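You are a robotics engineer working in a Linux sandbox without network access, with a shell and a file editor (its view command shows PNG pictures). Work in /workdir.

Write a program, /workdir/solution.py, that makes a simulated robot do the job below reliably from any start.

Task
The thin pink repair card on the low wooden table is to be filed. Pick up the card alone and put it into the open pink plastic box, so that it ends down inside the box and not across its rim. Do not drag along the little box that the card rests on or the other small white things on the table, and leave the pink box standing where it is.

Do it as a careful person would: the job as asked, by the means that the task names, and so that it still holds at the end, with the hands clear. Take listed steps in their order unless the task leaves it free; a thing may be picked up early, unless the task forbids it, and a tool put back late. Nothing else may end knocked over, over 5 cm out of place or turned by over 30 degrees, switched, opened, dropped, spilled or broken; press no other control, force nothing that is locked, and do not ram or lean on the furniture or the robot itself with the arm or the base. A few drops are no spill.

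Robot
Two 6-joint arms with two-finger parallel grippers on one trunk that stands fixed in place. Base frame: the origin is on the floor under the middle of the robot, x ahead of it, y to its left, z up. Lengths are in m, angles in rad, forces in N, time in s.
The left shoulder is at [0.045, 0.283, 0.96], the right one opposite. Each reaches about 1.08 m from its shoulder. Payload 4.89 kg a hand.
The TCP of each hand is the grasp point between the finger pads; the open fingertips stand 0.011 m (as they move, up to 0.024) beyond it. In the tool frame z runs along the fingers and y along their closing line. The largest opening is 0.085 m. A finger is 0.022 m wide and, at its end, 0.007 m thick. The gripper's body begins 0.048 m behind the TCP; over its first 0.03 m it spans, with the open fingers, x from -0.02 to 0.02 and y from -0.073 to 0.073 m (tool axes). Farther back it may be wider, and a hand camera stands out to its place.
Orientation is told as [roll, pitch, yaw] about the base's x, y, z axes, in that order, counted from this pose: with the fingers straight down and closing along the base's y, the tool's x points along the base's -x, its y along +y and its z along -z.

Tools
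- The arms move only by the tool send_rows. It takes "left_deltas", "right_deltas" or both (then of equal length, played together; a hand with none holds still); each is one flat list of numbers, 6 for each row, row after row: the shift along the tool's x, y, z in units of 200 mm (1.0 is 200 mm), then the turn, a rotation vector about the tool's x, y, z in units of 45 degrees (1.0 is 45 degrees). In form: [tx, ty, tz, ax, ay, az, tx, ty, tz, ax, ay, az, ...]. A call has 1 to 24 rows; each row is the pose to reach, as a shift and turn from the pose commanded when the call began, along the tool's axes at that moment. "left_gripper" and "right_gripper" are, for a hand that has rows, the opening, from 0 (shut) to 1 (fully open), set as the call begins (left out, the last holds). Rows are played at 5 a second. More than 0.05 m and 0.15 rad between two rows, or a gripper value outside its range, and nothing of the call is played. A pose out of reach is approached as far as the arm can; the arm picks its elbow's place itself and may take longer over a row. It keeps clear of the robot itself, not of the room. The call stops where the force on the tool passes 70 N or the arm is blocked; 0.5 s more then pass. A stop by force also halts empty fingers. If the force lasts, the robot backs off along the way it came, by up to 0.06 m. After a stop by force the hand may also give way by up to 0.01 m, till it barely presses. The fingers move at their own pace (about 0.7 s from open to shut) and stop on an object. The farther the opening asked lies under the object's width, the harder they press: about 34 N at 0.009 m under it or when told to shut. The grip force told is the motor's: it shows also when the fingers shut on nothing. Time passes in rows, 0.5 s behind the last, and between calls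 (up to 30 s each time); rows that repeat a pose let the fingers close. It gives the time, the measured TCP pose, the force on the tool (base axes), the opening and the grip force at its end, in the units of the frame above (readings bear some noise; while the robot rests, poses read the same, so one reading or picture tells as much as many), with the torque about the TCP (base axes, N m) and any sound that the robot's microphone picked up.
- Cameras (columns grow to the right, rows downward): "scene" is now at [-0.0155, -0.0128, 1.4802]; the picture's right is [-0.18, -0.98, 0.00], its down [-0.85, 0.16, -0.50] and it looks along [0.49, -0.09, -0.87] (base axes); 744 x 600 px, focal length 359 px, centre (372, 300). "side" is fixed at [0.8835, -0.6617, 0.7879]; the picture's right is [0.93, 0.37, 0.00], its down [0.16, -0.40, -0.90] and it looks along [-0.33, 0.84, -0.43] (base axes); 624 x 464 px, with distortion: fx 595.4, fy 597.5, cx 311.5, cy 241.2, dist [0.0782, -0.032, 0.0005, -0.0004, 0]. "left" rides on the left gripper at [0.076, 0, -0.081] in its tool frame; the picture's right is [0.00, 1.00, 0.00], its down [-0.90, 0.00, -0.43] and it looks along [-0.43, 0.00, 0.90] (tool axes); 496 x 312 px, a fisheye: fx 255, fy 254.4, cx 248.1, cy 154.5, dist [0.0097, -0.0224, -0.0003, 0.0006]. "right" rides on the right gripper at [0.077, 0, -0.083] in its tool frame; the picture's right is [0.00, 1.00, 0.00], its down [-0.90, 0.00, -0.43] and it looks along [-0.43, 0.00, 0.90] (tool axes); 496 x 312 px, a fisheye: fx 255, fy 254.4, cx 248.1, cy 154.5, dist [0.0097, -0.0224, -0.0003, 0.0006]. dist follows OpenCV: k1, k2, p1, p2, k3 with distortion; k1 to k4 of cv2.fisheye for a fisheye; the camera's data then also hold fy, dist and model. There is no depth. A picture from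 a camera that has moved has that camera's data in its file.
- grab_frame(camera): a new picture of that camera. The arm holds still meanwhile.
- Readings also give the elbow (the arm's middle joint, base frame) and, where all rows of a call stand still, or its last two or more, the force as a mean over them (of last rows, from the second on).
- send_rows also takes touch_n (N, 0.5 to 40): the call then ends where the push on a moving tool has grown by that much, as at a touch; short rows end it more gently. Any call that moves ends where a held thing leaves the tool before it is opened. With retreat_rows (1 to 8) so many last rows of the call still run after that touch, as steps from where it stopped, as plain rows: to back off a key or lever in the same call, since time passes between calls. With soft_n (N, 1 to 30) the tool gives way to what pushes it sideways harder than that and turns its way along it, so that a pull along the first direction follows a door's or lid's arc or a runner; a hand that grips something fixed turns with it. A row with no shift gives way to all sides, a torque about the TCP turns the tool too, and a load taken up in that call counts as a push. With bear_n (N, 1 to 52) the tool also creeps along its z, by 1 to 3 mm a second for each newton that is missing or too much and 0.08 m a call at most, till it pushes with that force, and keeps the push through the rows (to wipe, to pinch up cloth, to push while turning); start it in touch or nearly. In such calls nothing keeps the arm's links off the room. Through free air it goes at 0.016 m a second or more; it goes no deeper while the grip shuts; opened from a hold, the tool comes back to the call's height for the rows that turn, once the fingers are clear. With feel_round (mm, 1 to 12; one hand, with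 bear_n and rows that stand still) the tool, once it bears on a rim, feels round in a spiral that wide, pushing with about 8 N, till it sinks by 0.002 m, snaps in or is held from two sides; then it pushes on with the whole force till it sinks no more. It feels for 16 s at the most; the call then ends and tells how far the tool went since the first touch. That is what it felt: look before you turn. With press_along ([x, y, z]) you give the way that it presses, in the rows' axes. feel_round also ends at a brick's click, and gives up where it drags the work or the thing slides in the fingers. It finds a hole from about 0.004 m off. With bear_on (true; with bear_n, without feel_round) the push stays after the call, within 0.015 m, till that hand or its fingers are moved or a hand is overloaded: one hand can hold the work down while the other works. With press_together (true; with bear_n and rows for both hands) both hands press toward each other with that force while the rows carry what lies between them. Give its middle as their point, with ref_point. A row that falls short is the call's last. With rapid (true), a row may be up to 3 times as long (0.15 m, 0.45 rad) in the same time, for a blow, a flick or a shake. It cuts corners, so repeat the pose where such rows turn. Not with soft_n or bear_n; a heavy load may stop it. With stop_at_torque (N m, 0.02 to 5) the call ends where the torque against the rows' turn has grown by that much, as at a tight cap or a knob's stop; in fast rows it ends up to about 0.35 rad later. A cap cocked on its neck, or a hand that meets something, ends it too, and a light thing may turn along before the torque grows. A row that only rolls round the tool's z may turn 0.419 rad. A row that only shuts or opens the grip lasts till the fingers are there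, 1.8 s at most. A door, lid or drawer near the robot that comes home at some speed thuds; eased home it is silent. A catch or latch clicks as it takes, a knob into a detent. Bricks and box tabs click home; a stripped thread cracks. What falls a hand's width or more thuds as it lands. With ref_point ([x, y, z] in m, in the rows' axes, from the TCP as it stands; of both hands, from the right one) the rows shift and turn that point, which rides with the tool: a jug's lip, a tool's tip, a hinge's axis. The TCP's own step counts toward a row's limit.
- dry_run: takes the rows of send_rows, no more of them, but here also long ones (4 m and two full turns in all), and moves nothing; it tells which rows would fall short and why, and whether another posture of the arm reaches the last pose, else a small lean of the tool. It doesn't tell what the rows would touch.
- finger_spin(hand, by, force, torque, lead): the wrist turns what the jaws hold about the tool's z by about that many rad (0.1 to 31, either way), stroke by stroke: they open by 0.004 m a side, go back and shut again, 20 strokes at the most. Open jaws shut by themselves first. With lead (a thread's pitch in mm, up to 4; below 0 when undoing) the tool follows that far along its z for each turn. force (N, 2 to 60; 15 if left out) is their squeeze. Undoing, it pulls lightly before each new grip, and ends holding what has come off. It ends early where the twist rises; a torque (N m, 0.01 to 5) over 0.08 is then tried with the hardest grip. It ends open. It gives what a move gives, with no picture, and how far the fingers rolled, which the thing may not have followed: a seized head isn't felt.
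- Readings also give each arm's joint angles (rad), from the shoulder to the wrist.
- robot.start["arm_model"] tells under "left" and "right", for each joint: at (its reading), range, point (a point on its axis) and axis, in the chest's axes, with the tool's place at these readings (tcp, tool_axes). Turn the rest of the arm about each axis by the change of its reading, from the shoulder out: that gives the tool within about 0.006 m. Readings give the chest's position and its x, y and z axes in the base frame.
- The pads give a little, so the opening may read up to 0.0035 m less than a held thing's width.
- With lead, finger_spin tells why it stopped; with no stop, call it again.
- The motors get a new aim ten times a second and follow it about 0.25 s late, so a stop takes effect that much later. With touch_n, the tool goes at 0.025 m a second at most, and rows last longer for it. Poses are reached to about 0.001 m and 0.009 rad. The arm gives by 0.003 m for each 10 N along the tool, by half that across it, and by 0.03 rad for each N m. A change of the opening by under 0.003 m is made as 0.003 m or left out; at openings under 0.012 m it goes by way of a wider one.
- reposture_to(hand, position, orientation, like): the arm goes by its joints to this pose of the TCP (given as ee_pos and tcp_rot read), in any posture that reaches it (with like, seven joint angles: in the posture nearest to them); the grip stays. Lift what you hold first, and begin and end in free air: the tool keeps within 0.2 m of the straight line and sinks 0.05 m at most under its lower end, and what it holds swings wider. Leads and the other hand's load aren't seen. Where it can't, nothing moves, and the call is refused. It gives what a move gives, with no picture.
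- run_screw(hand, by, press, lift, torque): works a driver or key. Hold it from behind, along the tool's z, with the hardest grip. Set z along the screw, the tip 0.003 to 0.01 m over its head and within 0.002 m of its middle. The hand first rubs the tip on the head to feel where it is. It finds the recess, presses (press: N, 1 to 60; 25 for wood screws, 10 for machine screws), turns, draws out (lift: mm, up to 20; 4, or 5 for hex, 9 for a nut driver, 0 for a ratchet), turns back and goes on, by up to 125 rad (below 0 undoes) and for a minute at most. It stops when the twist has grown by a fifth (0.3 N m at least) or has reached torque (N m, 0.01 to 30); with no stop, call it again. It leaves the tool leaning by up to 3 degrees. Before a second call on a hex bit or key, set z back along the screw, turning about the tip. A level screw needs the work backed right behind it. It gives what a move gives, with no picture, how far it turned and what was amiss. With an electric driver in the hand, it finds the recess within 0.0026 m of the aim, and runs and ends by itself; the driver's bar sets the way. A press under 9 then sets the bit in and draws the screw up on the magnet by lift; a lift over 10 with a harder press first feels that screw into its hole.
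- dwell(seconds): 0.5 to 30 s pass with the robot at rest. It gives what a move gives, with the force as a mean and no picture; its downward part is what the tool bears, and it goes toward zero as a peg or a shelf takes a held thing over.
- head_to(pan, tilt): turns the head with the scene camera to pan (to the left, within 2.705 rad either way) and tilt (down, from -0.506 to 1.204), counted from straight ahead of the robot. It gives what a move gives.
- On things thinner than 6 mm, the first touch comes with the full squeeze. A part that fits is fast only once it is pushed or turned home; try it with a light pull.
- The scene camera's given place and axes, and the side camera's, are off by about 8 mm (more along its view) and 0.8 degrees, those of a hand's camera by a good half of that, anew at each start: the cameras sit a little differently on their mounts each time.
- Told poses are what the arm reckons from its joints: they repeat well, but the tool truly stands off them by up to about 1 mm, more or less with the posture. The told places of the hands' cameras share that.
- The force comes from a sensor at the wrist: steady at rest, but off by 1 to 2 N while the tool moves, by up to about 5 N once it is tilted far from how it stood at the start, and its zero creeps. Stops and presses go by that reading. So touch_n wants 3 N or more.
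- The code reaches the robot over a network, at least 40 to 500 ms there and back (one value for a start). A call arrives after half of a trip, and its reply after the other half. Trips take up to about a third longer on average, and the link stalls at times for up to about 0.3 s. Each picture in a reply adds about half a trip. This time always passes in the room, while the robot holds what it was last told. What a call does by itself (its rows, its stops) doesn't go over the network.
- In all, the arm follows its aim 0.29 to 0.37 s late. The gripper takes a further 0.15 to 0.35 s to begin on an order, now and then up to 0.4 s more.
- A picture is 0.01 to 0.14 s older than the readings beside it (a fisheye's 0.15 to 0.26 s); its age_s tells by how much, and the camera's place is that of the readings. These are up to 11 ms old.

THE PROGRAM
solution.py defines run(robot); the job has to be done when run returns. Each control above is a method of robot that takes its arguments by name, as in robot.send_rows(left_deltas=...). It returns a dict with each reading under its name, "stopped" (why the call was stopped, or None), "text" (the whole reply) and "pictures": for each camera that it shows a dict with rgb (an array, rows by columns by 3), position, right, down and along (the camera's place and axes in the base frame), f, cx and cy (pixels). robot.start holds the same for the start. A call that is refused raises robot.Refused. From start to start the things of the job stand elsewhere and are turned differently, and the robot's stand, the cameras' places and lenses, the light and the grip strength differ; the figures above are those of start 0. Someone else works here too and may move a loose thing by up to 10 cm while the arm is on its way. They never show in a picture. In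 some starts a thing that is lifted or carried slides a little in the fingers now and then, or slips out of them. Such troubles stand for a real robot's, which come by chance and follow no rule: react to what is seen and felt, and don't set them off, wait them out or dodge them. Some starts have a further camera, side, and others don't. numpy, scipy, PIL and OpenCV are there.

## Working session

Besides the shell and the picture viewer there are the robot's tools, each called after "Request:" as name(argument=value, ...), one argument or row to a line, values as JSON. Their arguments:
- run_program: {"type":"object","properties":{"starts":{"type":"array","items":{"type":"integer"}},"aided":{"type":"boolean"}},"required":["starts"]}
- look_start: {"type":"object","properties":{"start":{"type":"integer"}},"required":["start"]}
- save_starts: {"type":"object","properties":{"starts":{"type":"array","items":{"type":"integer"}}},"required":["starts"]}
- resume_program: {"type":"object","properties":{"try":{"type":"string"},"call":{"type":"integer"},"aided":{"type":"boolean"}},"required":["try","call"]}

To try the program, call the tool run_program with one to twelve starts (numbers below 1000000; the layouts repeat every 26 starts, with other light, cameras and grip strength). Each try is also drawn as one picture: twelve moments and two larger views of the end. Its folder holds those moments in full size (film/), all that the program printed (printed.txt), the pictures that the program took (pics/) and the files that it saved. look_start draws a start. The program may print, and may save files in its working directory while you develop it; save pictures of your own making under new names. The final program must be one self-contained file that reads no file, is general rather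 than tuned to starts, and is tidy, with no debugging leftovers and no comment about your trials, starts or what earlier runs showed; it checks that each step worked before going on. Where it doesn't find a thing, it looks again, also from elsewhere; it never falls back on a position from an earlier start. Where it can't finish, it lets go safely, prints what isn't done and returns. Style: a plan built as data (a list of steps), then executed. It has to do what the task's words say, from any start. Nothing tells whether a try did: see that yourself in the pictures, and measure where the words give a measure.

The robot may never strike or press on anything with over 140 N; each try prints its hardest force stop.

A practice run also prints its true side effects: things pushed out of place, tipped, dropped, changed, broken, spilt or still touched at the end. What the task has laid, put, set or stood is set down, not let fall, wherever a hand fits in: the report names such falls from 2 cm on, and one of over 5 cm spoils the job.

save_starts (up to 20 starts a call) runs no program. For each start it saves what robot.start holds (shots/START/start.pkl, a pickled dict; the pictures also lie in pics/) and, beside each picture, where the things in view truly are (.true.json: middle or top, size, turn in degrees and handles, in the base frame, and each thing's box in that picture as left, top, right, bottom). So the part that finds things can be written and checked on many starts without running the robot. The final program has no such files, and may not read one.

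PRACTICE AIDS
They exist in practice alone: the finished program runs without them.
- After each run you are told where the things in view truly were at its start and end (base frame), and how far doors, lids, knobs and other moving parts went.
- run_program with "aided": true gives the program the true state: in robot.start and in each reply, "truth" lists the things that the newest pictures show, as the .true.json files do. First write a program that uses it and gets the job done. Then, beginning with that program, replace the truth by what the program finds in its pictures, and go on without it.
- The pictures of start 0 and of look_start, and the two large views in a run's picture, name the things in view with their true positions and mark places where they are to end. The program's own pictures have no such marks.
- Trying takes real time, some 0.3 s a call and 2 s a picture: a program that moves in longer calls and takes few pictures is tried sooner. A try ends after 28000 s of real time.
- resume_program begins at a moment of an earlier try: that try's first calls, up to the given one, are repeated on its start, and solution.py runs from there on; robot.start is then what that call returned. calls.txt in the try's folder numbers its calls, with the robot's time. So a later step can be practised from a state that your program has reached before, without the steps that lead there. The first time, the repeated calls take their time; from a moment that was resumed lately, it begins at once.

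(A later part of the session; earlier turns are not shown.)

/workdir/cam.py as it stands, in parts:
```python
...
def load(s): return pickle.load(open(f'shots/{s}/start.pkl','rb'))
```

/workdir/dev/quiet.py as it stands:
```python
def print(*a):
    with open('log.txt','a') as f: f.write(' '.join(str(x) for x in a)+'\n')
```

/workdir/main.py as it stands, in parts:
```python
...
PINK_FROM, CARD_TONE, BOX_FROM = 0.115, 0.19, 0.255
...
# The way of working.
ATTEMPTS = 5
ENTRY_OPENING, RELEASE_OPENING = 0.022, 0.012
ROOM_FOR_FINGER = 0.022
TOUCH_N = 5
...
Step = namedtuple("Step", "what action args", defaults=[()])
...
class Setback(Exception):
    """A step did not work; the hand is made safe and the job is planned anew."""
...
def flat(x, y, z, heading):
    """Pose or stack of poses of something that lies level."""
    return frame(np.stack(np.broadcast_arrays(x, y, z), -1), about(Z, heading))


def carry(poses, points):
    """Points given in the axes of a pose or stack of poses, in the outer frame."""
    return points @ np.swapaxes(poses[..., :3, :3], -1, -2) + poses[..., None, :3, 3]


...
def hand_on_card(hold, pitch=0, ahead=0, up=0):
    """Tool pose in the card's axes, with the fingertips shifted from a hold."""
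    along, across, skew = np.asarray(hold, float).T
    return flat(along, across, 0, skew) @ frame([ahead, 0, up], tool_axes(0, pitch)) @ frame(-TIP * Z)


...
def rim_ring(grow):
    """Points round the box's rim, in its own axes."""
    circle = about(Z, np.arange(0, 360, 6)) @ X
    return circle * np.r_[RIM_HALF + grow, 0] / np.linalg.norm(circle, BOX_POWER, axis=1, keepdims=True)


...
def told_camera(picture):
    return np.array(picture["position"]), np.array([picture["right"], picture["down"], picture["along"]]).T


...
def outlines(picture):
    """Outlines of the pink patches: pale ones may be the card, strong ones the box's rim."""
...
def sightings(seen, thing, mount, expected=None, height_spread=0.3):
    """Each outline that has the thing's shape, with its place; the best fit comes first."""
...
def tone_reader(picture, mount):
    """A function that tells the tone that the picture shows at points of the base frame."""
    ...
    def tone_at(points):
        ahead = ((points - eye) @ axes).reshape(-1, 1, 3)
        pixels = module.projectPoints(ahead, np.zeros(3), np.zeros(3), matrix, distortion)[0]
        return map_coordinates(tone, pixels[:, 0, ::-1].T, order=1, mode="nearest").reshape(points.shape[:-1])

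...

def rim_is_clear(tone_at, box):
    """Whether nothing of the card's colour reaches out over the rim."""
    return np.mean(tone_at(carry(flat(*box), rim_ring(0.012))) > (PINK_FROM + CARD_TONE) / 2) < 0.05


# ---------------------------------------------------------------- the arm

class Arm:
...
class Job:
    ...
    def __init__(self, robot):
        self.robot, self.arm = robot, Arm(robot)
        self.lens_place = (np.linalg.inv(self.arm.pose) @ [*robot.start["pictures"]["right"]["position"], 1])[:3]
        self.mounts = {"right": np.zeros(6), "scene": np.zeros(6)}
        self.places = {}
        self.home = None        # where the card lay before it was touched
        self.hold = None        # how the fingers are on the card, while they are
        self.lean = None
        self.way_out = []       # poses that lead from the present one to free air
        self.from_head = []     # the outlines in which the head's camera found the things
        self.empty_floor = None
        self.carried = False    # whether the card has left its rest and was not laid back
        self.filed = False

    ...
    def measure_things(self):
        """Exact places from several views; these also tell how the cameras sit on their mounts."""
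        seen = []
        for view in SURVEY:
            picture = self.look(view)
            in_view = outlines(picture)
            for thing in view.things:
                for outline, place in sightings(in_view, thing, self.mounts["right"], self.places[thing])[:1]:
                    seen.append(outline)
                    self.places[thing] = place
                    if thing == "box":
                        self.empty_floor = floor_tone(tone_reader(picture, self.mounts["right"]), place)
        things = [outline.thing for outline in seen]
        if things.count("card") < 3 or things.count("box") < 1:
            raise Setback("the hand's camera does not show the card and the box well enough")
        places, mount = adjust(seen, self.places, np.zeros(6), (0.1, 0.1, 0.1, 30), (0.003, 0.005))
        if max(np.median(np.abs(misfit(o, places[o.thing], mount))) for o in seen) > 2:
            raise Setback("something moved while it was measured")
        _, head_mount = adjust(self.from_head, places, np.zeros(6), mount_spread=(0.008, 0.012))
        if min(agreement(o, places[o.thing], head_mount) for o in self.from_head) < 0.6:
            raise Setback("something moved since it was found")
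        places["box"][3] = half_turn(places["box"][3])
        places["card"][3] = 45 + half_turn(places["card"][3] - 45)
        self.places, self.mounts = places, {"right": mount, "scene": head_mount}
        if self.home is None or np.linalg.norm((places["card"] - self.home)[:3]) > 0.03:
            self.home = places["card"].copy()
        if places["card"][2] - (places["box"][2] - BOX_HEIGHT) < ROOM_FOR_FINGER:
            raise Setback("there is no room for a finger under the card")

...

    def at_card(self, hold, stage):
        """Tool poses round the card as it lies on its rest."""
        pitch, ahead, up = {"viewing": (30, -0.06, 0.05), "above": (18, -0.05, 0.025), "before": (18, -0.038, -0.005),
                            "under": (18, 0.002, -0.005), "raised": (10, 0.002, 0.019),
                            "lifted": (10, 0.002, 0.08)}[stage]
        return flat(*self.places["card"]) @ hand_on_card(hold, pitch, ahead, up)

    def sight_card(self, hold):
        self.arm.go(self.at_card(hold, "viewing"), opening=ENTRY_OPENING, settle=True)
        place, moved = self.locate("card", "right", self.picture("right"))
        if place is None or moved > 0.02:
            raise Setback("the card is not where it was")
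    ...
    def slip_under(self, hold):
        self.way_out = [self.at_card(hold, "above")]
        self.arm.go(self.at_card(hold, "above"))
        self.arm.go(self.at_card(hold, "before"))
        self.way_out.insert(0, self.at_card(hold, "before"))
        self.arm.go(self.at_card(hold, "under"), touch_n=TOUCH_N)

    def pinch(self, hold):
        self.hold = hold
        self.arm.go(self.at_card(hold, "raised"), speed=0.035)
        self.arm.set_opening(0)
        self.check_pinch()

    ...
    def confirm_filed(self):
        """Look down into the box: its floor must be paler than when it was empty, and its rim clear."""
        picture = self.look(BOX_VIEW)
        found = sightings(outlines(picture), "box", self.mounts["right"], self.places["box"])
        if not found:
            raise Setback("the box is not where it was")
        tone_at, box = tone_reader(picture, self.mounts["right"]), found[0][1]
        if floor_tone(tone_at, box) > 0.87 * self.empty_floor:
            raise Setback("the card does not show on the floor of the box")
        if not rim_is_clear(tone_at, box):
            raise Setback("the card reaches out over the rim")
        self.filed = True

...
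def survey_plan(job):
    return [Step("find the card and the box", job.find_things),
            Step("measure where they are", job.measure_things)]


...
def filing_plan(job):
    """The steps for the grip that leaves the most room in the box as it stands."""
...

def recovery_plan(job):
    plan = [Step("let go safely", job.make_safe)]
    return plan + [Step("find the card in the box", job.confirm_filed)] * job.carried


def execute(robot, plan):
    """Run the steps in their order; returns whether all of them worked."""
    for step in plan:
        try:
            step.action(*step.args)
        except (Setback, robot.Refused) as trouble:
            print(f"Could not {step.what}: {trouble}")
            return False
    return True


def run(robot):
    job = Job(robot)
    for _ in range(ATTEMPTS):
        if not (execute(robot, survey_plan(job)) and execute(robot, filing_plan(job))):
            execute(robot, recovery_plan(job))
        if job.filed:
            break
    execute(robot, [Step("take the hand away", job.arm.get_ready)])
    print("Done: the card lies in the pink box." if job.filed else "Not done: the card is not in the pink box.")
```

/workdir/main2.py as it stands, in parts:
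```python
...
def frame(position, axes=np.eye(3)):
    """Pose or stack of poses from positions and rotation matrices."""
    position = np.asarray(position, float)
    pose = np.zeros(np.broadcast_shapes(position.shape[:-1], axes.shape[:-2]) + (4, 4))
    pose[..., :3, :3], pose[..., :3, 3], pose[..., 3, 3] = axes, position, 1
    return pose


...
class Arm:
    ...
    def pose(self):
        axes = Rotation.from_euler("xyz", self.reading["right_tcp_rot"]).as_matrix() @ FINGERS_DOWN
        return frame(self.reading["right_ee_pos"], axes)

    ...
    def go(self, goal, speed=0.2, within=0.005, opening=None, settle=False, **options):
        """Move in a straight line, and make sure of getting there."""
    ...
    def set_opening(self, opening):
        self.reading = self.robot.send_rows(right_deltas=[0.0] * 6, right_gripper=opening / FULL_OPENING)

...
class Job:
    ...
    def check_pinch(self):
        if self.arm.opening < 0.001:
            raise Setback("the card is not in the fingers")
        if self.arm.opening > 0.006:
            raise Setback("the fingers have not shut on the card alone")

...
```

```bash
cd /workdir && rm main2.py && cat > dev/faults.py <<'E'

_J2=Job
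class Job(_J2):
    def __init__(s,robot):
        super().__init__(robot)
        x=round(robot.st['pink box']['top'][0],3)
        s.fault={.832:'card',.882:'box',.873:'hover',.926:'lift',.907:'inspect',.936:'blind'}[x]; print('FAULT',s.fault)
    def hit(s,n):
        if s.fault==n: s.fault=None; return True
    def drop(s):
        s.arm.set_opening(.03); s.arm.go(s.arm.pose@frame(-.03*Z)); s.arm.set_opening(0)
    def sight_card(s,h):
        if s.hit('card'): s.places['card']=s.places['card']+[.03,-.05,0,0]
        super().sight_card(h)
    def hover_over_box(s):
        if s.hit('box'): s.places['box']=s.places['box']+[-.03,.02,0,0]
        super().hover_over_box()
        if s.hit('hover'): s.drop(); s.check_pinch()
    def lift_card(s):
        if s.hit('lift'):
            s.way_out,s.carried=[],True
            s.arm.go(frame(.02*Z)@s.arm.pose); s.drop(); s.check_pinch()
        super().lift_card()
    def inspect_hold(s):
        super().inspect_hold()
        if s.hit('inspect'): s.drop(); s.check_pinch()
    def picture(s,c):
        p=super().picture(c)
        if s.hit('blind'): p=dict(p,rgb=p['rgb']*0)
        return p
E
cat main.py dev/wrap.py dev/faults.py > solution.py && python -c "import solution"
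```

```text
(no output)
```

Request:
run_program(
  starts=[0,1,2,3,4,5],
  aided=true,
)

```text
start 0: the program ran to its end; ended at 76 s after 48 calls; force stops 0; side effects: none; picture: runs/021_start0/film.png
truly, at the start (base frame, m): index card middle [0.577, 0.061, 0.33], turned 45.0 degrees; pink box top [0.832, -0.051, 0.304], turned 50.0 degrees; black cable middle [0.717, -0.111, 0.303]; lid middle [0.58, -0.014, 0.322], turned 145.0 degrees; lid middle [0.577, 0.061, 0.324], turned 15.0 degrees; empty earphone case middle [0.58, -0.014, 0.312], turned 145.0 degrees; empty tack box middle [0.577, 0.061, 0.313], turned 15.0 degrees; power bank middle [0.668, 0.002, 0.311], turned 17.0 degrees; black plimsoll middle [0.426, 0.388, 0.25], turned -136.0 degrees; pink lunch box middle [0.832, -0.051, 0.334], turned 50.0 degrees
truly, at the end (base frame, m): index card middle [0.832, -0.048, 0.305], turned 48.0 degrees; pink box top [0.832, -0.051, 0.304], turned 50.0 degrees; lid middle [0.58, -0.014, 0.322], turned 145.0 degrees; empty earphone case middle [0.58, -0.014, 0.312], turned 145.0 degrees; black cable middle [0.717, -0.111, 0.303]; lid middle [0.577, 0.061, 0.324], turned 15.0 degrees; power bank middle [0.668, 0.002, 0.311], turned 17.0 degrees; empty tack box middle [0.577, 0.061, 0.313], turned 15.0 degrees; pink lunch box middle [0.832, -0.051, 0.334], turned 50.0 degrees; black plimsoll middle [0.426, 0.388, 0.25], turned -136.0 degrees; low wooden table top [0.721, -0.028, 0.3], turned 45.0 degrees
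FAULT card
Could not look at the card from close by: the card is not where it was
Done: the card lies in the pink box.

start 1: the program ran to its end; ended at 122 s after 80 calls; force stops 0; side effects: none; picture: runs/021_start1/film.png
truly, at the start (base frame, m): index card middle [0.612, 0.026, 0.33], turned 45.0 degrees; pink box top [0.882, -0.101, 0.304], turned -41.0 degrees; lid middle [0.612, 0.026, 0.324], turned 15.0 degrees; empty tack box middle [0.612, 0.026, 0.313], turned 15.0 degrees; lid middle [0.615, -0.049, 0.322], turned 145.0 degrees; empty earphone case middle [0.615, -0.049, 0.312], turned 145.0 degrees; power bank middle [0.703, -0.033, 0.311], turned 17.0 degrees; black work shoe middle [0.99, 0.212, 0.519], turned -137.0 degrees; black cable middle [0.752, -0.146, 0.303]; black plimsoll middle [0.461, 0.352, 0.25], turned -136.0 degrees
truly, at the end (base frame, m): index card middle [0.879, -0.105, 0.305], turned -38.0 degrees; pink box top [0.882, -0.101, 0.304], turned -41.0 degrees; lid middle [0.612, 0.026, 0.324], turned 15.0 degrees; lid middle [0.615, -0.049, 0.322], turned 145.0 degrees; empty tack box middle [0.612, 0.026, 0.313], turned 15.0 degrees; empty earphone case middle [0.615, -0.049, 0.312], turned 145.0 degrees; black cable middle [0.752, -0.146, 0.303]; power bank middle [0.703, -0.033, 0.311], turned 17.0 degrees; black work shoe middle [0.99, 0.212, 0.519], turned -137.0 degrees; black plimsoll middle [0.461, 0.352, 0.25], turned -136.0 degrees; pink lunch box middle [0.882, -0.101, 0.334], turned -41.0 degrees; low wooden table top [0.757, -0.064, 0.3], turned 45.0 degrees
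FAULT box
Could not bring it over the box: the box is not where it was
Could not find the card in the box: the card does not show on the floor of the box
Done: the card lies in the pink box.

start 2: the program ran to its end; ended at 68 s after 46 calls; force stops 0; side effects: index card was let fall 4 cm into its place; picture: runs/021_start2/film.png
truly, at the start (base frame, m): index card middle [0.577, 0.061, 0.33], turned 45.0 degrees; pink box top [0.873, -0.074, 0.304], turned 129.0 degrees; black cable middle [0.717, -0.111, 0.303]; pink lunch box middle [0.873, -0.074, 0.334], turned 129.0 degrees; empty tack box middle [0.577, 0.061, 0.313], turned 15.0 degrees; black plimsoll middle [0.426, 0.388, 0.25], turned -136.0 degrees; power bank middle [0.668, 0.002, 0.311], turned 17.0 degrees; lid middle [0.58, -0.014, 0.322], turned 145.0 degrees; grey running shoe middle [0.269, 0.281, 0.287], turned 130.0 degrees; empty earphone case middle [0.58, -0.014, 0.312], turned 145.0 degrees
truly, at the end (base frame, m): index card middle [0.86, -0.054, 0.336], turned -55.0 degrees; pink box top [0.873, -0.074, 0.304], turned 129.0 degrees; lid middle [0.58, -0.014, 0.322], turned 145.0 degrees; empty earphone case middle [0.58, -0.014, 0.312], turned 145.0 degrees; black cable middle [0.717, -0.111, 0.303]; lid middle [0.577, 0.061, 0.324], turned 15.0 degrees; power bank middle [0.668, 0.002, 0.311], turned 17.0 degrees; empty tack box middle [0.577, 0.061, 0.313], turned 15.0 degrees; black plimsoll middle [0.426, 0.388, 0.25], turned -136.0 degrees; grey running shoe middle [0.269, 0.281, 0.287], turned 130.0 degrees; pink lunch box middle [0.873, -0.074, 0.334], turned 129.0 degrees
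FAULT hover
Could not bring it over the box: the card is not in the fingers
Done: the card lies in the pink box.

start 3: the program ran to its end; ended at 126 s after 73 calls; force stops 0; side effects: none; picture: runs/021_start3/film.png
truly, at the start (base frame, m): index card middle [0.648, 0.061, 0.33], turned 45.0 degrees; pink box top [0.926, -0.098, 0.304], turned 139.0 degrees; black work shoe middle [1.026, 0.247, 0.519], turned -137.0 degrees; lid middle [0.648, 0.061, 0.324], turned 15.0 degrees; empty tack box middle [0.648, 0.061, 0.313], turned 15.0 degrees; lid middle [0.651, -0.014, 0.322], turned 145.0 degrees; power bank middle [0.739, 0.002, 0.311], turned 17.0 degrees; empty earphone case middle [0.651, -0.014, 0.312], turned 145.0 degrees
truly, at the end (base frame, m): index card middle [0.923, -0.101, 0.305], turned -36.0 degrees; pink box top [0.926, -0.098, 0.304], turned 139.0 degrees; lid middle [0.651, -0.014, 0.322], turned 145.0 degrees; black work shoe middle [1.026, 0.247, 0.519], turned -137.0 degrees; empty earphone case middle [0.651, -0.014, 0.312], turned 145.0 degrees; lid middle [0.648, 0.061, 0.324], turned 15.0 degrees; black cable middle [0.788, -0.111, 0.303]; empty tack box middle [0.648, 0.061, 0.313], turned 15.0 degrees; power bank middle [0.739, 0.002, 0.311], turned 17.0 degrees
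FAULT lift
Could not lift the card: the card is not in the fingers
Could not find the card in the box: the card does not show on the floor of the box
Done: the card lies in the pink box.

start 4: the program ran to its end; ended at 148 s after 120 calls; force stops 1, the hardest at 80 N; side effects: ticket was dropped, not set down; index card was let fall 7 cm into its place; picture: runs/021_start4/film.png
truly, at the start (base frame, m): index card middle [0.612, 0.167, 0.33], turned 45.0 degrees; pink box top [0.907, 0.026, 0.304], turned 46.0 degrees; lid middle [0.612, 0.167, 0.324], turned 15.0 degrees; empty tack box middle [0.612, 0.167, 0.313], turned 15.0 degrees; black plimsoll middle [0.461, 0.494, 0.25], turned -136.0 degrees; grey running shoe middle [0.304, 0.387, 0.287], turned 130.0 degrees; lid middle [0.615, 0.092, 0.322], turned 145.0 degrees; empty earphone case middle [0.615, 0.092, 0.312], turned 145.0 degrees; black cable middle [0.752, -0.005, 0.303]; power bank middle [0.703, 0.108, 0.311], turned 17.0 degrees
truly, at the end (base frame, m): index card middle [0.714, 0.158, 0.322], turned 55.0 degrees; pink box top [0.907, 0.026, 0.304], turned 46.0 degrees; lid middle [0.612, 0.167, 0.324], turned 15.0 degrees; empty tack box middle [0.612, 0.167, 0.313], turned 15.0 degrees; black plimsoll middle [0.461, 0.494, 0.25], turned -136.0 degrees; grey running shoe middle [0.304, 0.387, 0.287], turned 130.0 degrees; lid middle [0.63, 0.104, 0.322], turned 146.0 degrees; black cable middle [0.752, -0.005, 0.303]; empty earphone case middle [0.63, 0.104, 0.312], turned 146.0 degrees; power bank middle [0.703, 0.108, 0.311], turned 17.0 degrees
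FAULT inspect
Could not see how it sits in the fingers: the card is not in the fingers
Could not find the card in the box: the card does not show on the floor of the box
Could not slip a finger under its free end: stopped in row 1 (right hand): the force on the tool passed its limit at 80 N (the readings are from after the stop); the commanded pose is now the measured one
Could not find the card in the box: the card does not show on the floor of the box
Could not find the card and the box: no pink box with a card near it is to be seen
Could not find the card in the box: the card does not show on the floor of the box
Could not find the card and the box: no pink box with a card near it is to be seen
Could not find the card in the box: the card does not show on the floor of the box
Could not find the card and the box: no pink box with a card near it is to be seen
Could not find the card in the box: the card does not show on the floor of the box
Not done: the card is not in the pink box.

start 5: the program ran to its end; ended at 83 s after 50 calls; force stops 0; side effects: none; picture: runs/021_start5/film.png
truly, at the start (base frame, m): index card middle [0.648, 0.061, 0.33], turned 45.0 degrees; pink box top [0.936, -0.078, 0.304], turned -41.0 degrees; lid middle [0.648, 0.061, 0.324], turned 15.0 degrees; black cable middle [0.788, -0.111, 0.303]; empty tack box middle [0.648, 0.061, 0.313], turned 15.0 degrees; lid middle [0.651, -0.014, 0.322], turned 145.0 degrees; empty earphone case middle [0.651, -0.014, 0.312], turned 145.0 degrees; black plimsoll middle [0.496, 0.388, 0.25], turned -136.0 degrees
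truly, at the end (base frame, m): index card middle [0.931, -0.083, 0.305], turned -38.0 degrees; pink box top [0.936, -0.078, 0.304], turned -41.0 degrees; lid middle [0.651, -0.014, 0.322], turned 145.0 degrees; empty earphone case middle [0.651, -0.014, 0.312], turned 145.0 degrees; black cable middle [0.788, -0.111, 0.303]; lid middle [0.648, 0.061, 0.324], turned 15.0 degrees; power bank middle [0.739, 0.002, 0.311], turned 17.0 degrees; empty tack box middle [0.648, 0.061, 0.313], turned 15.0 degrees; black plimsoll middle [0.496, 0.388, 0.25], turned -136.0 degrees
FAULT blind
Done: the card lies in the pink box.
```

```bash
cd /workdir && python - <<'E'
import cv2,glob,numpy as np
f2=sorted(glob.glob('runs/021_start2/pics/*right.png'))[-1:]+sorted(glob.glob('runs/021_start2/film/*'))[-1:]
f4=sorted(glob.glob('runs/021_start4/pics/*right.png'))
print(f2,[f[-13:-10] for f in f4])
fs=f2+[f4[i] for i in (11,12,13,14)]
ims=[cv2.resize(cv2.imread(f),(640,402),interpolation=cv2.INTER_CUBIC) for f in fs]
cv2.imwrite('o.png',np.vstack([np.hstack(ims[:3]),np.hstack(ims[3:])]))
E
grep -A1 -E "^(measure|slip_under|confirm|sight|make_safe)" runs/021_start4/log.txt | cut -c1-170 | sed -n 9,24p; grep -A1 ^confirm runs/021_start2/log.txt | tail -1 | cut -c1-100
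```

```text
['runs/021_start2/pics/055_right.png', 'runs/021_start2/film/11_68s.png'] ['000', '005', '008', '010', '013', '015', '018', '035', '040', '043', '045', '048', '050', '053', '061', '085', '109', '133']
make_safe       call 27 t=38.1 cpu=0.0 w=0.0000 F [ 2.8  1.6 -1.4] card [ 0.6114  0.1683  0.3309 44.859 ] box [ 0.9077  0.0281  0.3646 46.0814] hold None
FAIL the card does not show on the floor of the box
confirm_filed   call 29 t=42.4 cpu=0.0 w=0.0851 F [0.8 0.9 0. ] card [ 0.6114  0.1683  0.3309 44.859 ] box [ 0.9077  0.0281  0.3646 46.0814] hold None
      true card [0.702, 0.154, 0.323] 62.0 0 box [0.907, 0.026, 0.304] 46.0 lean None mounts 
--
measure_things  call 41 t=59.2 cpu=0.3 w=0.0223 F [ 1.9  1.3 -0.3] card [ 0.702   0.156   0.324  62.5213] box [ 0.9076  0.028   0.3646 45.9166] hold None
      true card [0.702, 0.154, 0.323] 62.0 0 box [0.907, 0.026, 0.304] 46.0 lean None mounts {'right': array([-0.0033, -0.002 ,  0.0031,  0.0022, -0.002 ,  0.0005]), 'sce
--
sight_card      call 43 t=61.7 cpu=0.1 w=0.0223 F [ 1.9  1.9 -0.6] card [ 0.702   0.1558  0.324  62.4756] box [ 0.9076  0.028   0.3646 45.9166] hold None
      true card [0.702, 0.154, 0.323] 62.0 0 box [0.907, 0.026, 0.304] 46.0 lean None mounts 
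--
slip_under      call 46 t=65.0 cpu=0.0 w=0.0245 F [2.7 1.6 8.5] card [ 0.702   0.1558  0.324  62.4756] box [ 0.9076  0.028   0.3646 45.9166] hold None
make_safe       call 48 t=67.7 cpu=0.0 w=0.0212 F [ 2.6  1.7 -1.5] card [ 0.702   0.1558  0.324  62.4756] box [ 0.9076  0.028   0.3646 45.9166] hold None
FAIL the card does not show on the floor of the box
confirm_filed   call 50 t=72.0 cpu=0.0 w=0.0851 F [ 1.   1.2 -0.6] card [ 0.702   0.1558  0.324  62.4756] box [ 0.9076  0.028   0.3646 45.9166] hold None
      true card [0.714, 0.158, 0.322] 55.0 18 box [0.907, 0.026, 0.304] 46.0 lean None mounts 
      true card [0.86, -0.054, 0.336] -55.0 30 box [0.873, -0.074, 0.304] -51.0 lean [-0.0034 -0.   
```

View /workdir/o.png

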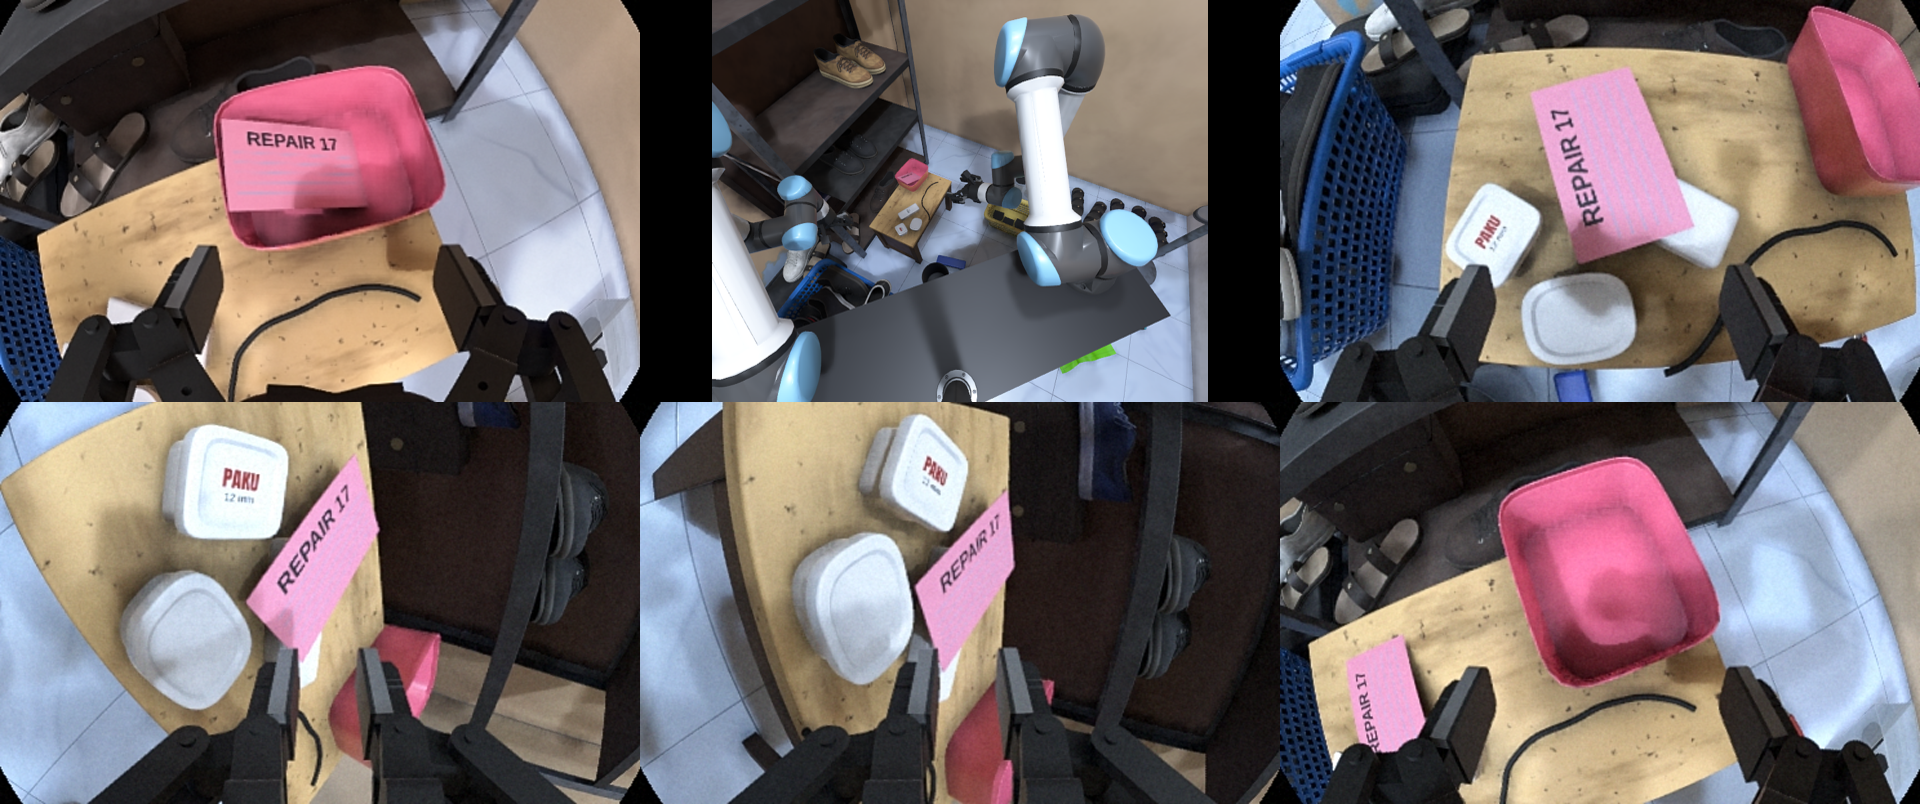

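```bash
cd /workdir && cat > t14.py <<'E'
from main import *
import pickle,sys,glob
np.set_printoptions(precision=2,suppress=True,linewidth=200)
for d in sorted(glob.glob('runs/01[345]*')+glob.glob('runs/021*')):
  L=pickle.load(open(d+'/e.pkl','rb'))
  e=[e for e in L if e['tag']=='confirm_filed'][-1]
  m=e['mounts']['right']; T=tone_reader(e['pic'],m)
  box=sightings(outlines(e['pic']),'box',m,e['places']['box'])[0][1]
  walls=np.percentile(T(carry(flat(*box),rim_ring(-.012))),70)
  out=[]
  for depth,grow in((.008,-.005),(.014,-.005)):
    ring=carry(flat(*box),rim_ring(grow)-depth*Z); eye=told_camera(e['pic'])[0]
    inward=(box[:3]-ring)*[1,1,0]; inward/=np.linalg.norm(inward,axis=1,keepdims=True); v=eye-ring; v/=np.linalg.norm(v,axis=1,keepdims=True)
    vis=(inward*v).sum(1)>.1
    out.append((int(vis.sum()),np.sort(T(ring[vis])/walls)[[0,2,4]]))
  print(d[5:],e['st']['index card']['centre'][2],*out[0],*out[1])
E
python t14.py
```

```text
013_start0 0.305 39 [0.97 0.98 0.98] 39 [0.97 0.98 0.98]
013_start1 0.305 43 [0.96 0.97 0.97] 43 [0.97 0.97 0.98]
013_start18 0.305 45 [0.96 0.98 0.98] 44 [0.95 0.96 0.98]
013_start4 0.305 40 [0.93 0.97 0.98] 40 [0.95 0.96 0.97]
014_start26 0.305 39 [0.97 0.98 0.98] 39 [0.97 0.98 0.99]
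014_start27 0.33 43 [0.96 0.96 0.97] 43 [0.97 0.97 0.97]
014_start28 0.33 45 [0.97 0.98 0.98] 45 [0.98 0.98 0.99]
014_start29 0.305 43 [0.93 0.96 0.97] 43 [0.94 0.96 0.98]
014_start30 0.305 40 [0.97 0.98 0.99] 40 [0.98 0.99 0.99]
014_start31 0.305 43 [0.95 0.98 0.98] 43 [0.96 0.97 0.99]
014_start32 0.305 42 [0.95 0.98 0.98] 42 [0.97 0.97 0.98]
014_start33 0.305 40 [0.97 0.97 0.98] 39 [0.97 0.98 0.98]
014_start34 0.33 40 [0.96 0.97 0.98] 40 [0.97 0.98 0.98]
014_start35 0.305 43 [0.97 0.98 0.98] 43 [0.97 0.97 0.97]
014_start36 0.305 44 [0.95 0.96 0.97] 44 [0.96 0.96 0.97]
014_start37 0.305 40 [0.97 0.99 0.99] 40 [0.95 0.98 0.99]
015_start27 0.305 43 [0.96 0.98 0.98] 43 [0.97 0.98 0.98]
015_start28 0.305 45 [0.98 0.98 0.98] 45 [0.98 0.98 0.99]
015_start34 0.305 40 [0.96 0.98 0.99] 40 [0.97 0.98 0.99]
015_start38 0.305 40 [0.95 0.97 0.98] 39 [0.96 0.98 0.98]
015_start39 0.305 43 [0.97 0.97 0.98] 43 [0.95 0.98 0.98]
015_start40 0.305 44 [0.92 0.98 0.98] 43 [0.98 0.98 0.99]
015_start41 0.305 43 [0.96 0.97 0.97] 43 [0.91 0.96 0.97]
015_start42 0.305 40 [0.96 0.97 0.97] 40 [0.97 0.97 0.97]
015_start43 0.305 44 [0.84 0.95 0.96] 44 [0.86 0.97 0.97]
015_start44 0.305 44 [0.91 0.96 0.97] 44 [0.93 0.98 0.98]
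015_start45 0.305 43 [0.96 0.97 0.98] 43 [0.97 0.98 0.98]
015_start46 0.305 44 [0.9  0.9  0.91] 43 [0.91 0.92 0.93]
021_start0 0.305 39 [0.97 0.98 0.99] 39 [0.97 0.98 0.98]
021_start1 0.305 43 [0.95 0.97 0.97] 43 [0.94 0.96 0.97]
021_start2 0.336 45 [0.69 0.71 0.71] 45 [0.69 0.71 0.71]
021_start3 0.305 43 [0.9  0.94 0.95] 43 [0.92 0.95 0.96]
021_start4 0.322 40 [0.96 0.96 0.97] 40 [0.96 0.97 0.98]
021_start5 0.305 43 [0.84 0.96 0.97] 43 [0.81 0.97 0.97]
```

```bash
cd /workdir && python - <<'E'
s=open('main.py').read()
a=s.index('def rim_is_clear'); b=s.index('# ---------------------------------------------------------------- the arm\n')
s=s[:a]+'''def rim_is_clear(tone_at, box, eye):
    """Whether the card neither reaches out over the rim nor hides the top of the walls that face the eye."""
    beside = tone_at(carry(flat(*box), rim_ring(0.012)))
    wall = carry(flat(*box), rim_ring(-0.005) - 0.008 * Z)
    top = tone_at(wall[((box[:3] - wall) * (eye - wall))[:, :2].sum(1) > 0.002])
    return np.mean(beside > (PINK_FROM + CARD_TONE) / 2) < 0.05 and np.mean(top < 0.8 * np.median(top)) < 0.08


'''+s[b:]
s=s.replace('''        if not rim_is_clear(tone_at, box):
            raise Setback("the card reaches out over the rim")''','''        if not rim_is_clear(tone_at, box, picture["position"]):
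            raise Setback("the card lies on the rim")''')
s=s.replace("ATTEMPTS = 5\n","ENTRY_PITCHES = 18, 28, 28, 18, 28  # one for each attempt; the steeper one needs no table edge near the card\n")
a=s.index('    def at_card('); b=s.index('    def sight_card(')
s=s[:a]+'''    def at_card(self, hold, stage):
        """Tool poses round the card as it lies on its rest."""
        pitch, ahead, up = {"viewing": (30, -0.06, 0.05),
                            "above": (self.entry_pitch, -0.045, 0.04),
                            "before": (self.entry_pitch, -0.038, -0.005),
                            "under": (self.entry_pitch, 0.002, -0.005),
                            "raised": (10, 0.002, 0.019),
                            "lifted": (10, 0.002, 0.08)}[stage]
        return flat(*self.places["card"]) @ hand_on_card(hold, pitch, ahead, up)

'''+s[b:]
s=s.replace('''        self.arm.go(self.at_card(hold, "before"))
''','''        self.arm.go(self.at_card(hold, "before"), touch_n=TOUCH_N)
''')
s=s.replace('''        self.arm.go(self.at_card(hold, "raised"), speed=0.035)
''','''        self.arm.go(self.at_card(hold, "raised"), speed=0.035, touch_n=TOUCH_N)
''')
s=s.replace('''        self.lean = None
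''','''        self.entry_pitch = ENTRY_PITCHES[0]
        self.lean = None
''')
s=s.replace('''        self.places, self.mounts = places, {"right": mount, "scene": head_mount}
''','''        self.places, self.mounts, self.carried = places, {"right": mount, "scene": head_mount}, False
''')
s=s.replace("# whether the card has left its rest and was not laid back","# whether the card was lifted and has not been laid back or found since")
a=s.index('def recovery_plan'); b=s.index('def execute')
s=s[:a]+s[b:]
a=s.index('def run(robot)')
s=s[:a]+'''def run(robot):
    job = Job(robot)
    for pitch in ENTRY_PITCHES:
        job.entry_pitch = pitch
        if not (execute(robot, survey_plan(job)) and execute(robot, filing_plan(job))):
            execute(robot, [Step("let go safely", job.make_safe)])
            if job.carried:
                execute(robot, [Step("find the card in the box", job.confirm_filed)])
        if job.filed:
            break
    execute(robot, [Step("take the hand away", job.arm.get_ready)])
    print("Done: the card lies in the pink box." if job.filed else "Not done: the card is not down in the pink box.")
'''
open('main.py','w').write(s)
E
cat > t14.py <<'E'
from main import *
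import pickle,sys,glob
for d in sorted(glob.glob('runs/01[345]*')+glob.glob('runs/021*')):
  L=pickle.load(open(d+'/e.pkl','rb'))
  e=[e for e in L if e['tag']=='confirm_filed'][-1]
  m=e['mounts']['right']; T=tone_reader(e['pic'],m)
  box=sightings(outlines(e['pic']),'box',m,e['places']['box'])[0][1]
  if not rim_is_clear(T,box,e['pic']['position']): print('not clear',d)
P=np.array([[*(d:=pickle.load(open(f,'rb')))['right_ee_pos'],*d['right_tcp_rot'],*d['left_ee_pos'],d['right_joint angles'][5],int(f.split('/')[1])] for f in glob.glob('shots/*/start.pkl')])
np.set_printoptions(precision=3,suppress=True,linewidth=200); print(P.min(0),P.max(0),len(np.unique(P[:,:3].round(2),axis=0)),P[P.argmin(0),-1],P[P.argmax(0),-1],sep='\n')
E
python t14.py
cat > dev/faults2.py <<'E'

_J3=Job
class Job(_J3):
    def __init__(s,robot):
        global ENTRY_PITCHES
        x=round(robot.st['pink box']['top'][0],3)
        if x in(.907,.873): super().__init__(robot)
        else:
            ENTRY_PITCHES=(28,28); _J2.__init__(s,robot); s.fault=None; print('STEEP')
E
cat main.py dev/wrap.py dev/faults.py dev/faults2.py > solution.py && python -c "import solution"
```

```text
not clear runs/021_start2
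[ 0.531 -0.394  0.579 -0.002 -0.002 -0.004  0.468  0.14   0.579  1.567  0.   ]
[   0.762   -0.118    0.687    0.003    0.002    0.003    0.695    0.371    0.688    1.573 2079.   ]
105
[   3.    1. 2004. 2052. 2030. 2057. 2076. 2055. 2029. 2066.    0.]
[2074. 2020. 2037. 2066. 2039. 2049.    3.    4. 2059. 2039. 2079.]
```

Request:
run_program(
  starts=[0,1,2,3,4,11],
  aided=true,
)

```text
start 0: the program ran to its end; ended at 56 s after 33 calls; force stops 0; side effects: none; picture: runs/022_start0/film.png
truly, at the start (base frame, m): index card middle [0.577, 0.061, 0.33], turned 45.0 degrees; pink box top [0.832, -0.051, 0.304], turned 50.0 degrees; black cable middle [0.717, -0.111, 0.303]; lid middle [0.58, -0.014, 0.322], turned 145.0 degrees; lid middle [0.577, 0.061, 0.324], turned 15.0 degrees; empty earphone case middle [0.58, -0.014, 0.312], turned 145.0 degrees; empty tack box middle [0.577, 0.061, 0.313], turned 15.0 degrees; power bank middle [0.668, 0.002, 0.311], turned 17.0 degrees; black plimsoll middle [0.426, 0.388, 0.25], turned -136.0 degrees; pink lunch box middle [0.832, -0.051, 0.334], turned 50.0 degrees
truly, at the end (base frame, m): index card middle [0.832, -0.048, 0.305], turned 47.0 degrees; pink box top [0.832, -0.051, 0.304], turned 50.0 degrees; lid middle [0.58, -0.014, 0.322], turned 145.0 degrees; empty earphone case middle [0.58, -0.014, 0.312], turned 145.0 degrees; black cable middle [0.717, -0.111, 0.303]; lid middle [0.577, 0.061, 0.324], turned 15.0 degrees; power bank middle [0.668, 0.002, 0.311], turned 17.0 degrees; empty tack box middle [0.577, 0.061, 0.313], turned 15.0 degrees; pink lunch box middle [0.832, -0.051, 0.334], turned 50.0 degrees; black plimsoll middle [0.426, 0.388, 0.25], turned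 -136.0 degrees
STEEP
Done: the card lies in the pink box.

start 1: the program ran to its end; ended at 74 s after 47 calls; force stops 0; side effects: none; picture: runs/022_start1/film.png
truly, at the start (base frame, m): index card middle [0.612, 0.026, 0.33], turned 45.0 degrees; pink box top [0.882, -0.101, 0.304], turned -41.0 degrees; lid middle [0.612, 0.026, 0.324], turned 15.0 degrees; empty tack box middle [0.612, 0.026, 0.313], turned 15.0 degrees; lid middle [0.615, -0.049, 0.322], turned 145.0 degrees; empty earphone case middle [0.615, -0.049, 0.312], turned 145.0 degrees; power bank middle [0.703, -0.033, 0.311], turned 17.0 degrees; black work shoe middle [0.99, 0.212, 0.519], turned -137.0 degrees; black cable middle [0.752, -0.146, 0.303]; black plimsoll middle [0.461, 0.352, 0.25], turned -136.0 degrees
truly, at the end (base frame, m): index card middle [0.879, -0.105, 0.305], turned -38.0 degrees; pink box top [0.882, -0.101, 0.304], turned -41.0 degrees; lid middle [0.612, 0.026, 0.324], turned 15.0 degrees; lid middle [0.615, -0.049, 0.322], turned 145.0 degrees; empty tack box middle [0.612, 0.026, 0.313], turned 15.0 degrees; empty earphone case middle [0.615, -0.049, 0.312], turned 145.0 degrees; black cable middle [0.752, -0.146, 0.303]; power bank middle [0.703, -0.033, 0.311], turned 17.0 degrees; black work shoe middle [0.99, 0.212, 0.519], turned -137.0 degrees; black plimsoll middle [0.461, 0.352, 0.25], turned -136.0 degrees; pink lunch box middle [0.882, -0.101, 0.334], turned -41.0 degrees; low wooden table top [0.757, -0.064, 0.3], turned 45.0 degrees
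STEEP
Done: the card lies in the pink box.

start 2: the program ran to its end; ended at 72 s after 46 calls; force stops 0; side effects: ticket was dropped, not set down; index card was let fall 8 cm into its place; picture: runs/022_start2/film.png
truly, at the start (base frame, m): index card middle [0.577, 0.061, 0.33], turned 45.0 degrees; pink box top [0.873, -0.074, 0.304], turned 129.0 degrees; black cable middle [0.717, -0.111, 0.303]; pink lunch box middle [0.873, -0.074, 0.334], turned 129.0 degrees; empty tack box middle [0.577, 0.061, 0.313], turned 15.0 degrees; black plimsoll middle [0.426, 0.388, 0.25], turned -136.0 degrees; power bank middle [0.668, 0.002, 0.311], turned 17.0 degrees; lid middle [0.58, -0.014, 0.322], turned 145.0 degrees; grey running shoe middle [0.269, 0.281, 0.287], turned 130.0 degrees; empty earphone case middle [0.58, -0.014, 0.312], turned 145.0 degrees
truly, at the end (base frame, m): index card middle [0.865, -0.073, 0.305], turned -47.0 degrees; pink box top [0.873, -0.074, 0.304], turned 129.0 degrees; lid middle [0.58, -0.014, 0.322], turned 145.0 degrees; empty earphone case middle [0.58, -0.014, 0.312], turned 145.0 degrees; black cable middle [0.717, -0.111, 0.303]; lid middle [0.577, 0.061, 0.324], turned 15.0 degrees; power bank middle [0.668, 0.002, 0.311], turned 17.0 degrees; empty tack box middle [0.577, 0.061, 0.313], turned 15.0 degrees; black plimsoll middle [0.426, 0.388, 0.25], turned -136.0 degrees; grey running shoe middle [0.269, 0.281, 0.287], turned 130.0 degrees
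FAULT hover
Could not bring it over the box: the card is not in the fingers
Done: the card lies in the pink box.

start 3: the program ran to its end; ended at 84 s after 47 calls; force stops 0; side effects: none; picture: runs/022_start3/film.png
truly, at the start (base frame, m): index card middle [0.648, 0.061, 0.33], turned 45.0 degrees; pink box top [0.926, -0.098, 0.304], turned 139.0 degrees; black work shoe middle [1.026, 0.247, 0.519], turned -137.0 degrees; lid middle [0.648, 0.061, 0.324], turned 15.0 degrees; empty tack box middle [0.648, 0.061, 0.313], turned 15.0 degrees; lid middle [0.651, -0.014, 0.322], turned 145.0 degrees; power bank middle [0.739, 0.002, 0.311], turned 17.0 degrees; empty earphone case middle [0.651, -0.014, 0.312], turned 145.0 degrees
truly, at the end (base frame, m): index card middle [0.925, -0.101, 0.305], turned -37.0 degrees; pink box top [0.926, -0.098, 0.304], turned 139.0 degrees; lid middle [0.651, -0.014, 0.322], turned 145.0 degrees; black work shoe middle [1.026, 0.247, 0.519], turned -137.0 degrees; empty earphone case middle [0.651, -0.014, 0.312], turned 145.0 degrees; lid middle [0.648, 0.061, 0.324], turned 15.0 degrees; black cable middle [0.788, -0.111, 0.303]; empty tack box middle [0.648, 0.061, 0.313], turned 15.0 degrees; power bank middle [0.739, 0.002, 0.311], turned 17.0 degrees
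STEEP
Done: the card lies in the pink box.

start 4: the program ran to its end; ended at 150 s after 102 calls; force stops 0; side effects: ticket was dropped, not set down; index card was let fall 7 cm into its place; picture: runs/022_start4/film.png
truly, at the start (base frame, m): index card middle [0.612, 0.167, 0.33], turned 45.0 degrees; pink box top [0.907, 0.026, 0.304], turned 46.0 degrees; lid middle [0.612, 0.167, 0.324], turned 15.0 degrees; empty tack box middle [0.612, 0.167, 0.313], turned 15.0 degrees; black plimsoll middle [0.461, 0.494, 0.25], turned -136.0 degrees; grey running shoe middle [0.304, 0.387, 0.287], turned 130.0 degrees; lid middle [0.615, 0.092, 0.322], turned 145.0 degrees; empty earphone case middle [0.615, 0.092, 0.312], turned 145.0 degrees; black cable middle [0.752, -0.005, 0.303]; power bank middle [0.703, 0.108, 0.311], turned 17.0 degrees
truly, at the end (base frame, m): index card middle [0.704, 0.152, 0.323], turned 56.0 degrees; pink box top [0.907, 0.026, 0.304], turned 46.0 degrees; lid middle [0.612, 0.167, 0.324], turned 15.0 degrees; empty tack box middle [0.612, 0.167, 0.313], turned 15.0 degrees; black plimsoll middle [0.461, 0.494, 0.25], turned -136.0 degrees; grey running shoe middle [0.304, 0.387, 0.287], turned 130.0 degrees; lid middle [0.619, 0.095, 0.322], turned 144.0 degrees; black cable middle [0.752, -0.005, 0.303]; empty earphone case middle [0.619, 0.095, 0.312], turned 144.0 degrees; power bank middle [0.703, 0.108, 0.311], turned 17.0 degrees
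FAULT inspect
Could not see how it sits in the fingers: the card is not in the fingers
Could not find the card in the box: the card does not show on the floor of the box
Could not slip a finger under its free end: stopped in row 2 (right hand): the force on the tool changed by as much as was asked; the commanded pose now lies on the row's line, as far along as the tool got
Could not slip a finger under its free end: stopped in row 2 (right hand): the force on the tool changed by as much as was asked; the commanded pose now lies on the row's line, as far along as the tool got
Could not slip a finger under its free end: stopped in row 2 (right hand): the force on the tool changed by as much as was asked; the commanded pose now lies on the row's line, as far along as the tool got
Could not slip a finger under its free end: stopped in row 2 (right hand): the force on the tool changed by as much as was asked; the commanded pose now lies on the row's line, as far along as the tool got
Not done: the card is not down in the pink box.

start 11: the program ran to its end; ended at 60 s after 33 calls; force stops 0; side effects: none; picture: runs/022_start11/film.png
truly, at the start (base frame, m): index card middle [0.577, 0.132, 0.33], turned 45.0 degrees; pink box top [0.882, -0.027, 0.304], turned -128.0 degrees; lid middle [0.577, 0.132, 0.324], turned 15.0 degrees; empty tack box middle [0.577, 0.132, 0.313], turned 15.0 degrees; black cable middle [0.717, -0.04, 0.303]; lid middle [0.58, 0.057, 0.322], turned 145.0 degrees; empty earphone case middle [0.58, 0.057, 0.312], turned 145.0 degrees; pink lunch box middle [0.882, -0.027, 0.334], turned -128.0 degrees; black plimsoll middle [0.426, 0.458, 0.25], turned -136.0 degrees; grey running shoe middle [0.269, 0.352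, 0.287], turned 130.0 degrees; power bank middle [0.668, 0.073, 0.311], turned 17.0 degrees
truly, at the end (base frame, m): index card middle [0.88, -0.023, 0.305], turned 52.0 degrees; pink box top [0.882, -0.027, 0.304], turned -128.0 degrees; lid middle [0.577, 0.132, 0.324], turned 15.0 degrees; black cable middle [0.717, -0.04, 0.303]; empty tack box middle [0.577, 0.132, 0.313], turned 15.0 degrees; lid middle [0.58, 0.057, 0.322], turned 145.0 degrees; empty earphone case middle [0.58, 0.057, 0.312], turned 145.0 degrees; power bank middle [0.668, 0.073, 0.311], turned 17.0 degrees; black plimsoll middle [0.426, 0.458, 0.25], turned -136.0 degrees; grey running shoe middle [0.269, 0.352, 0.287], turned 130.0 degrees
STEEP
Done: the card lies in the pink box.
```

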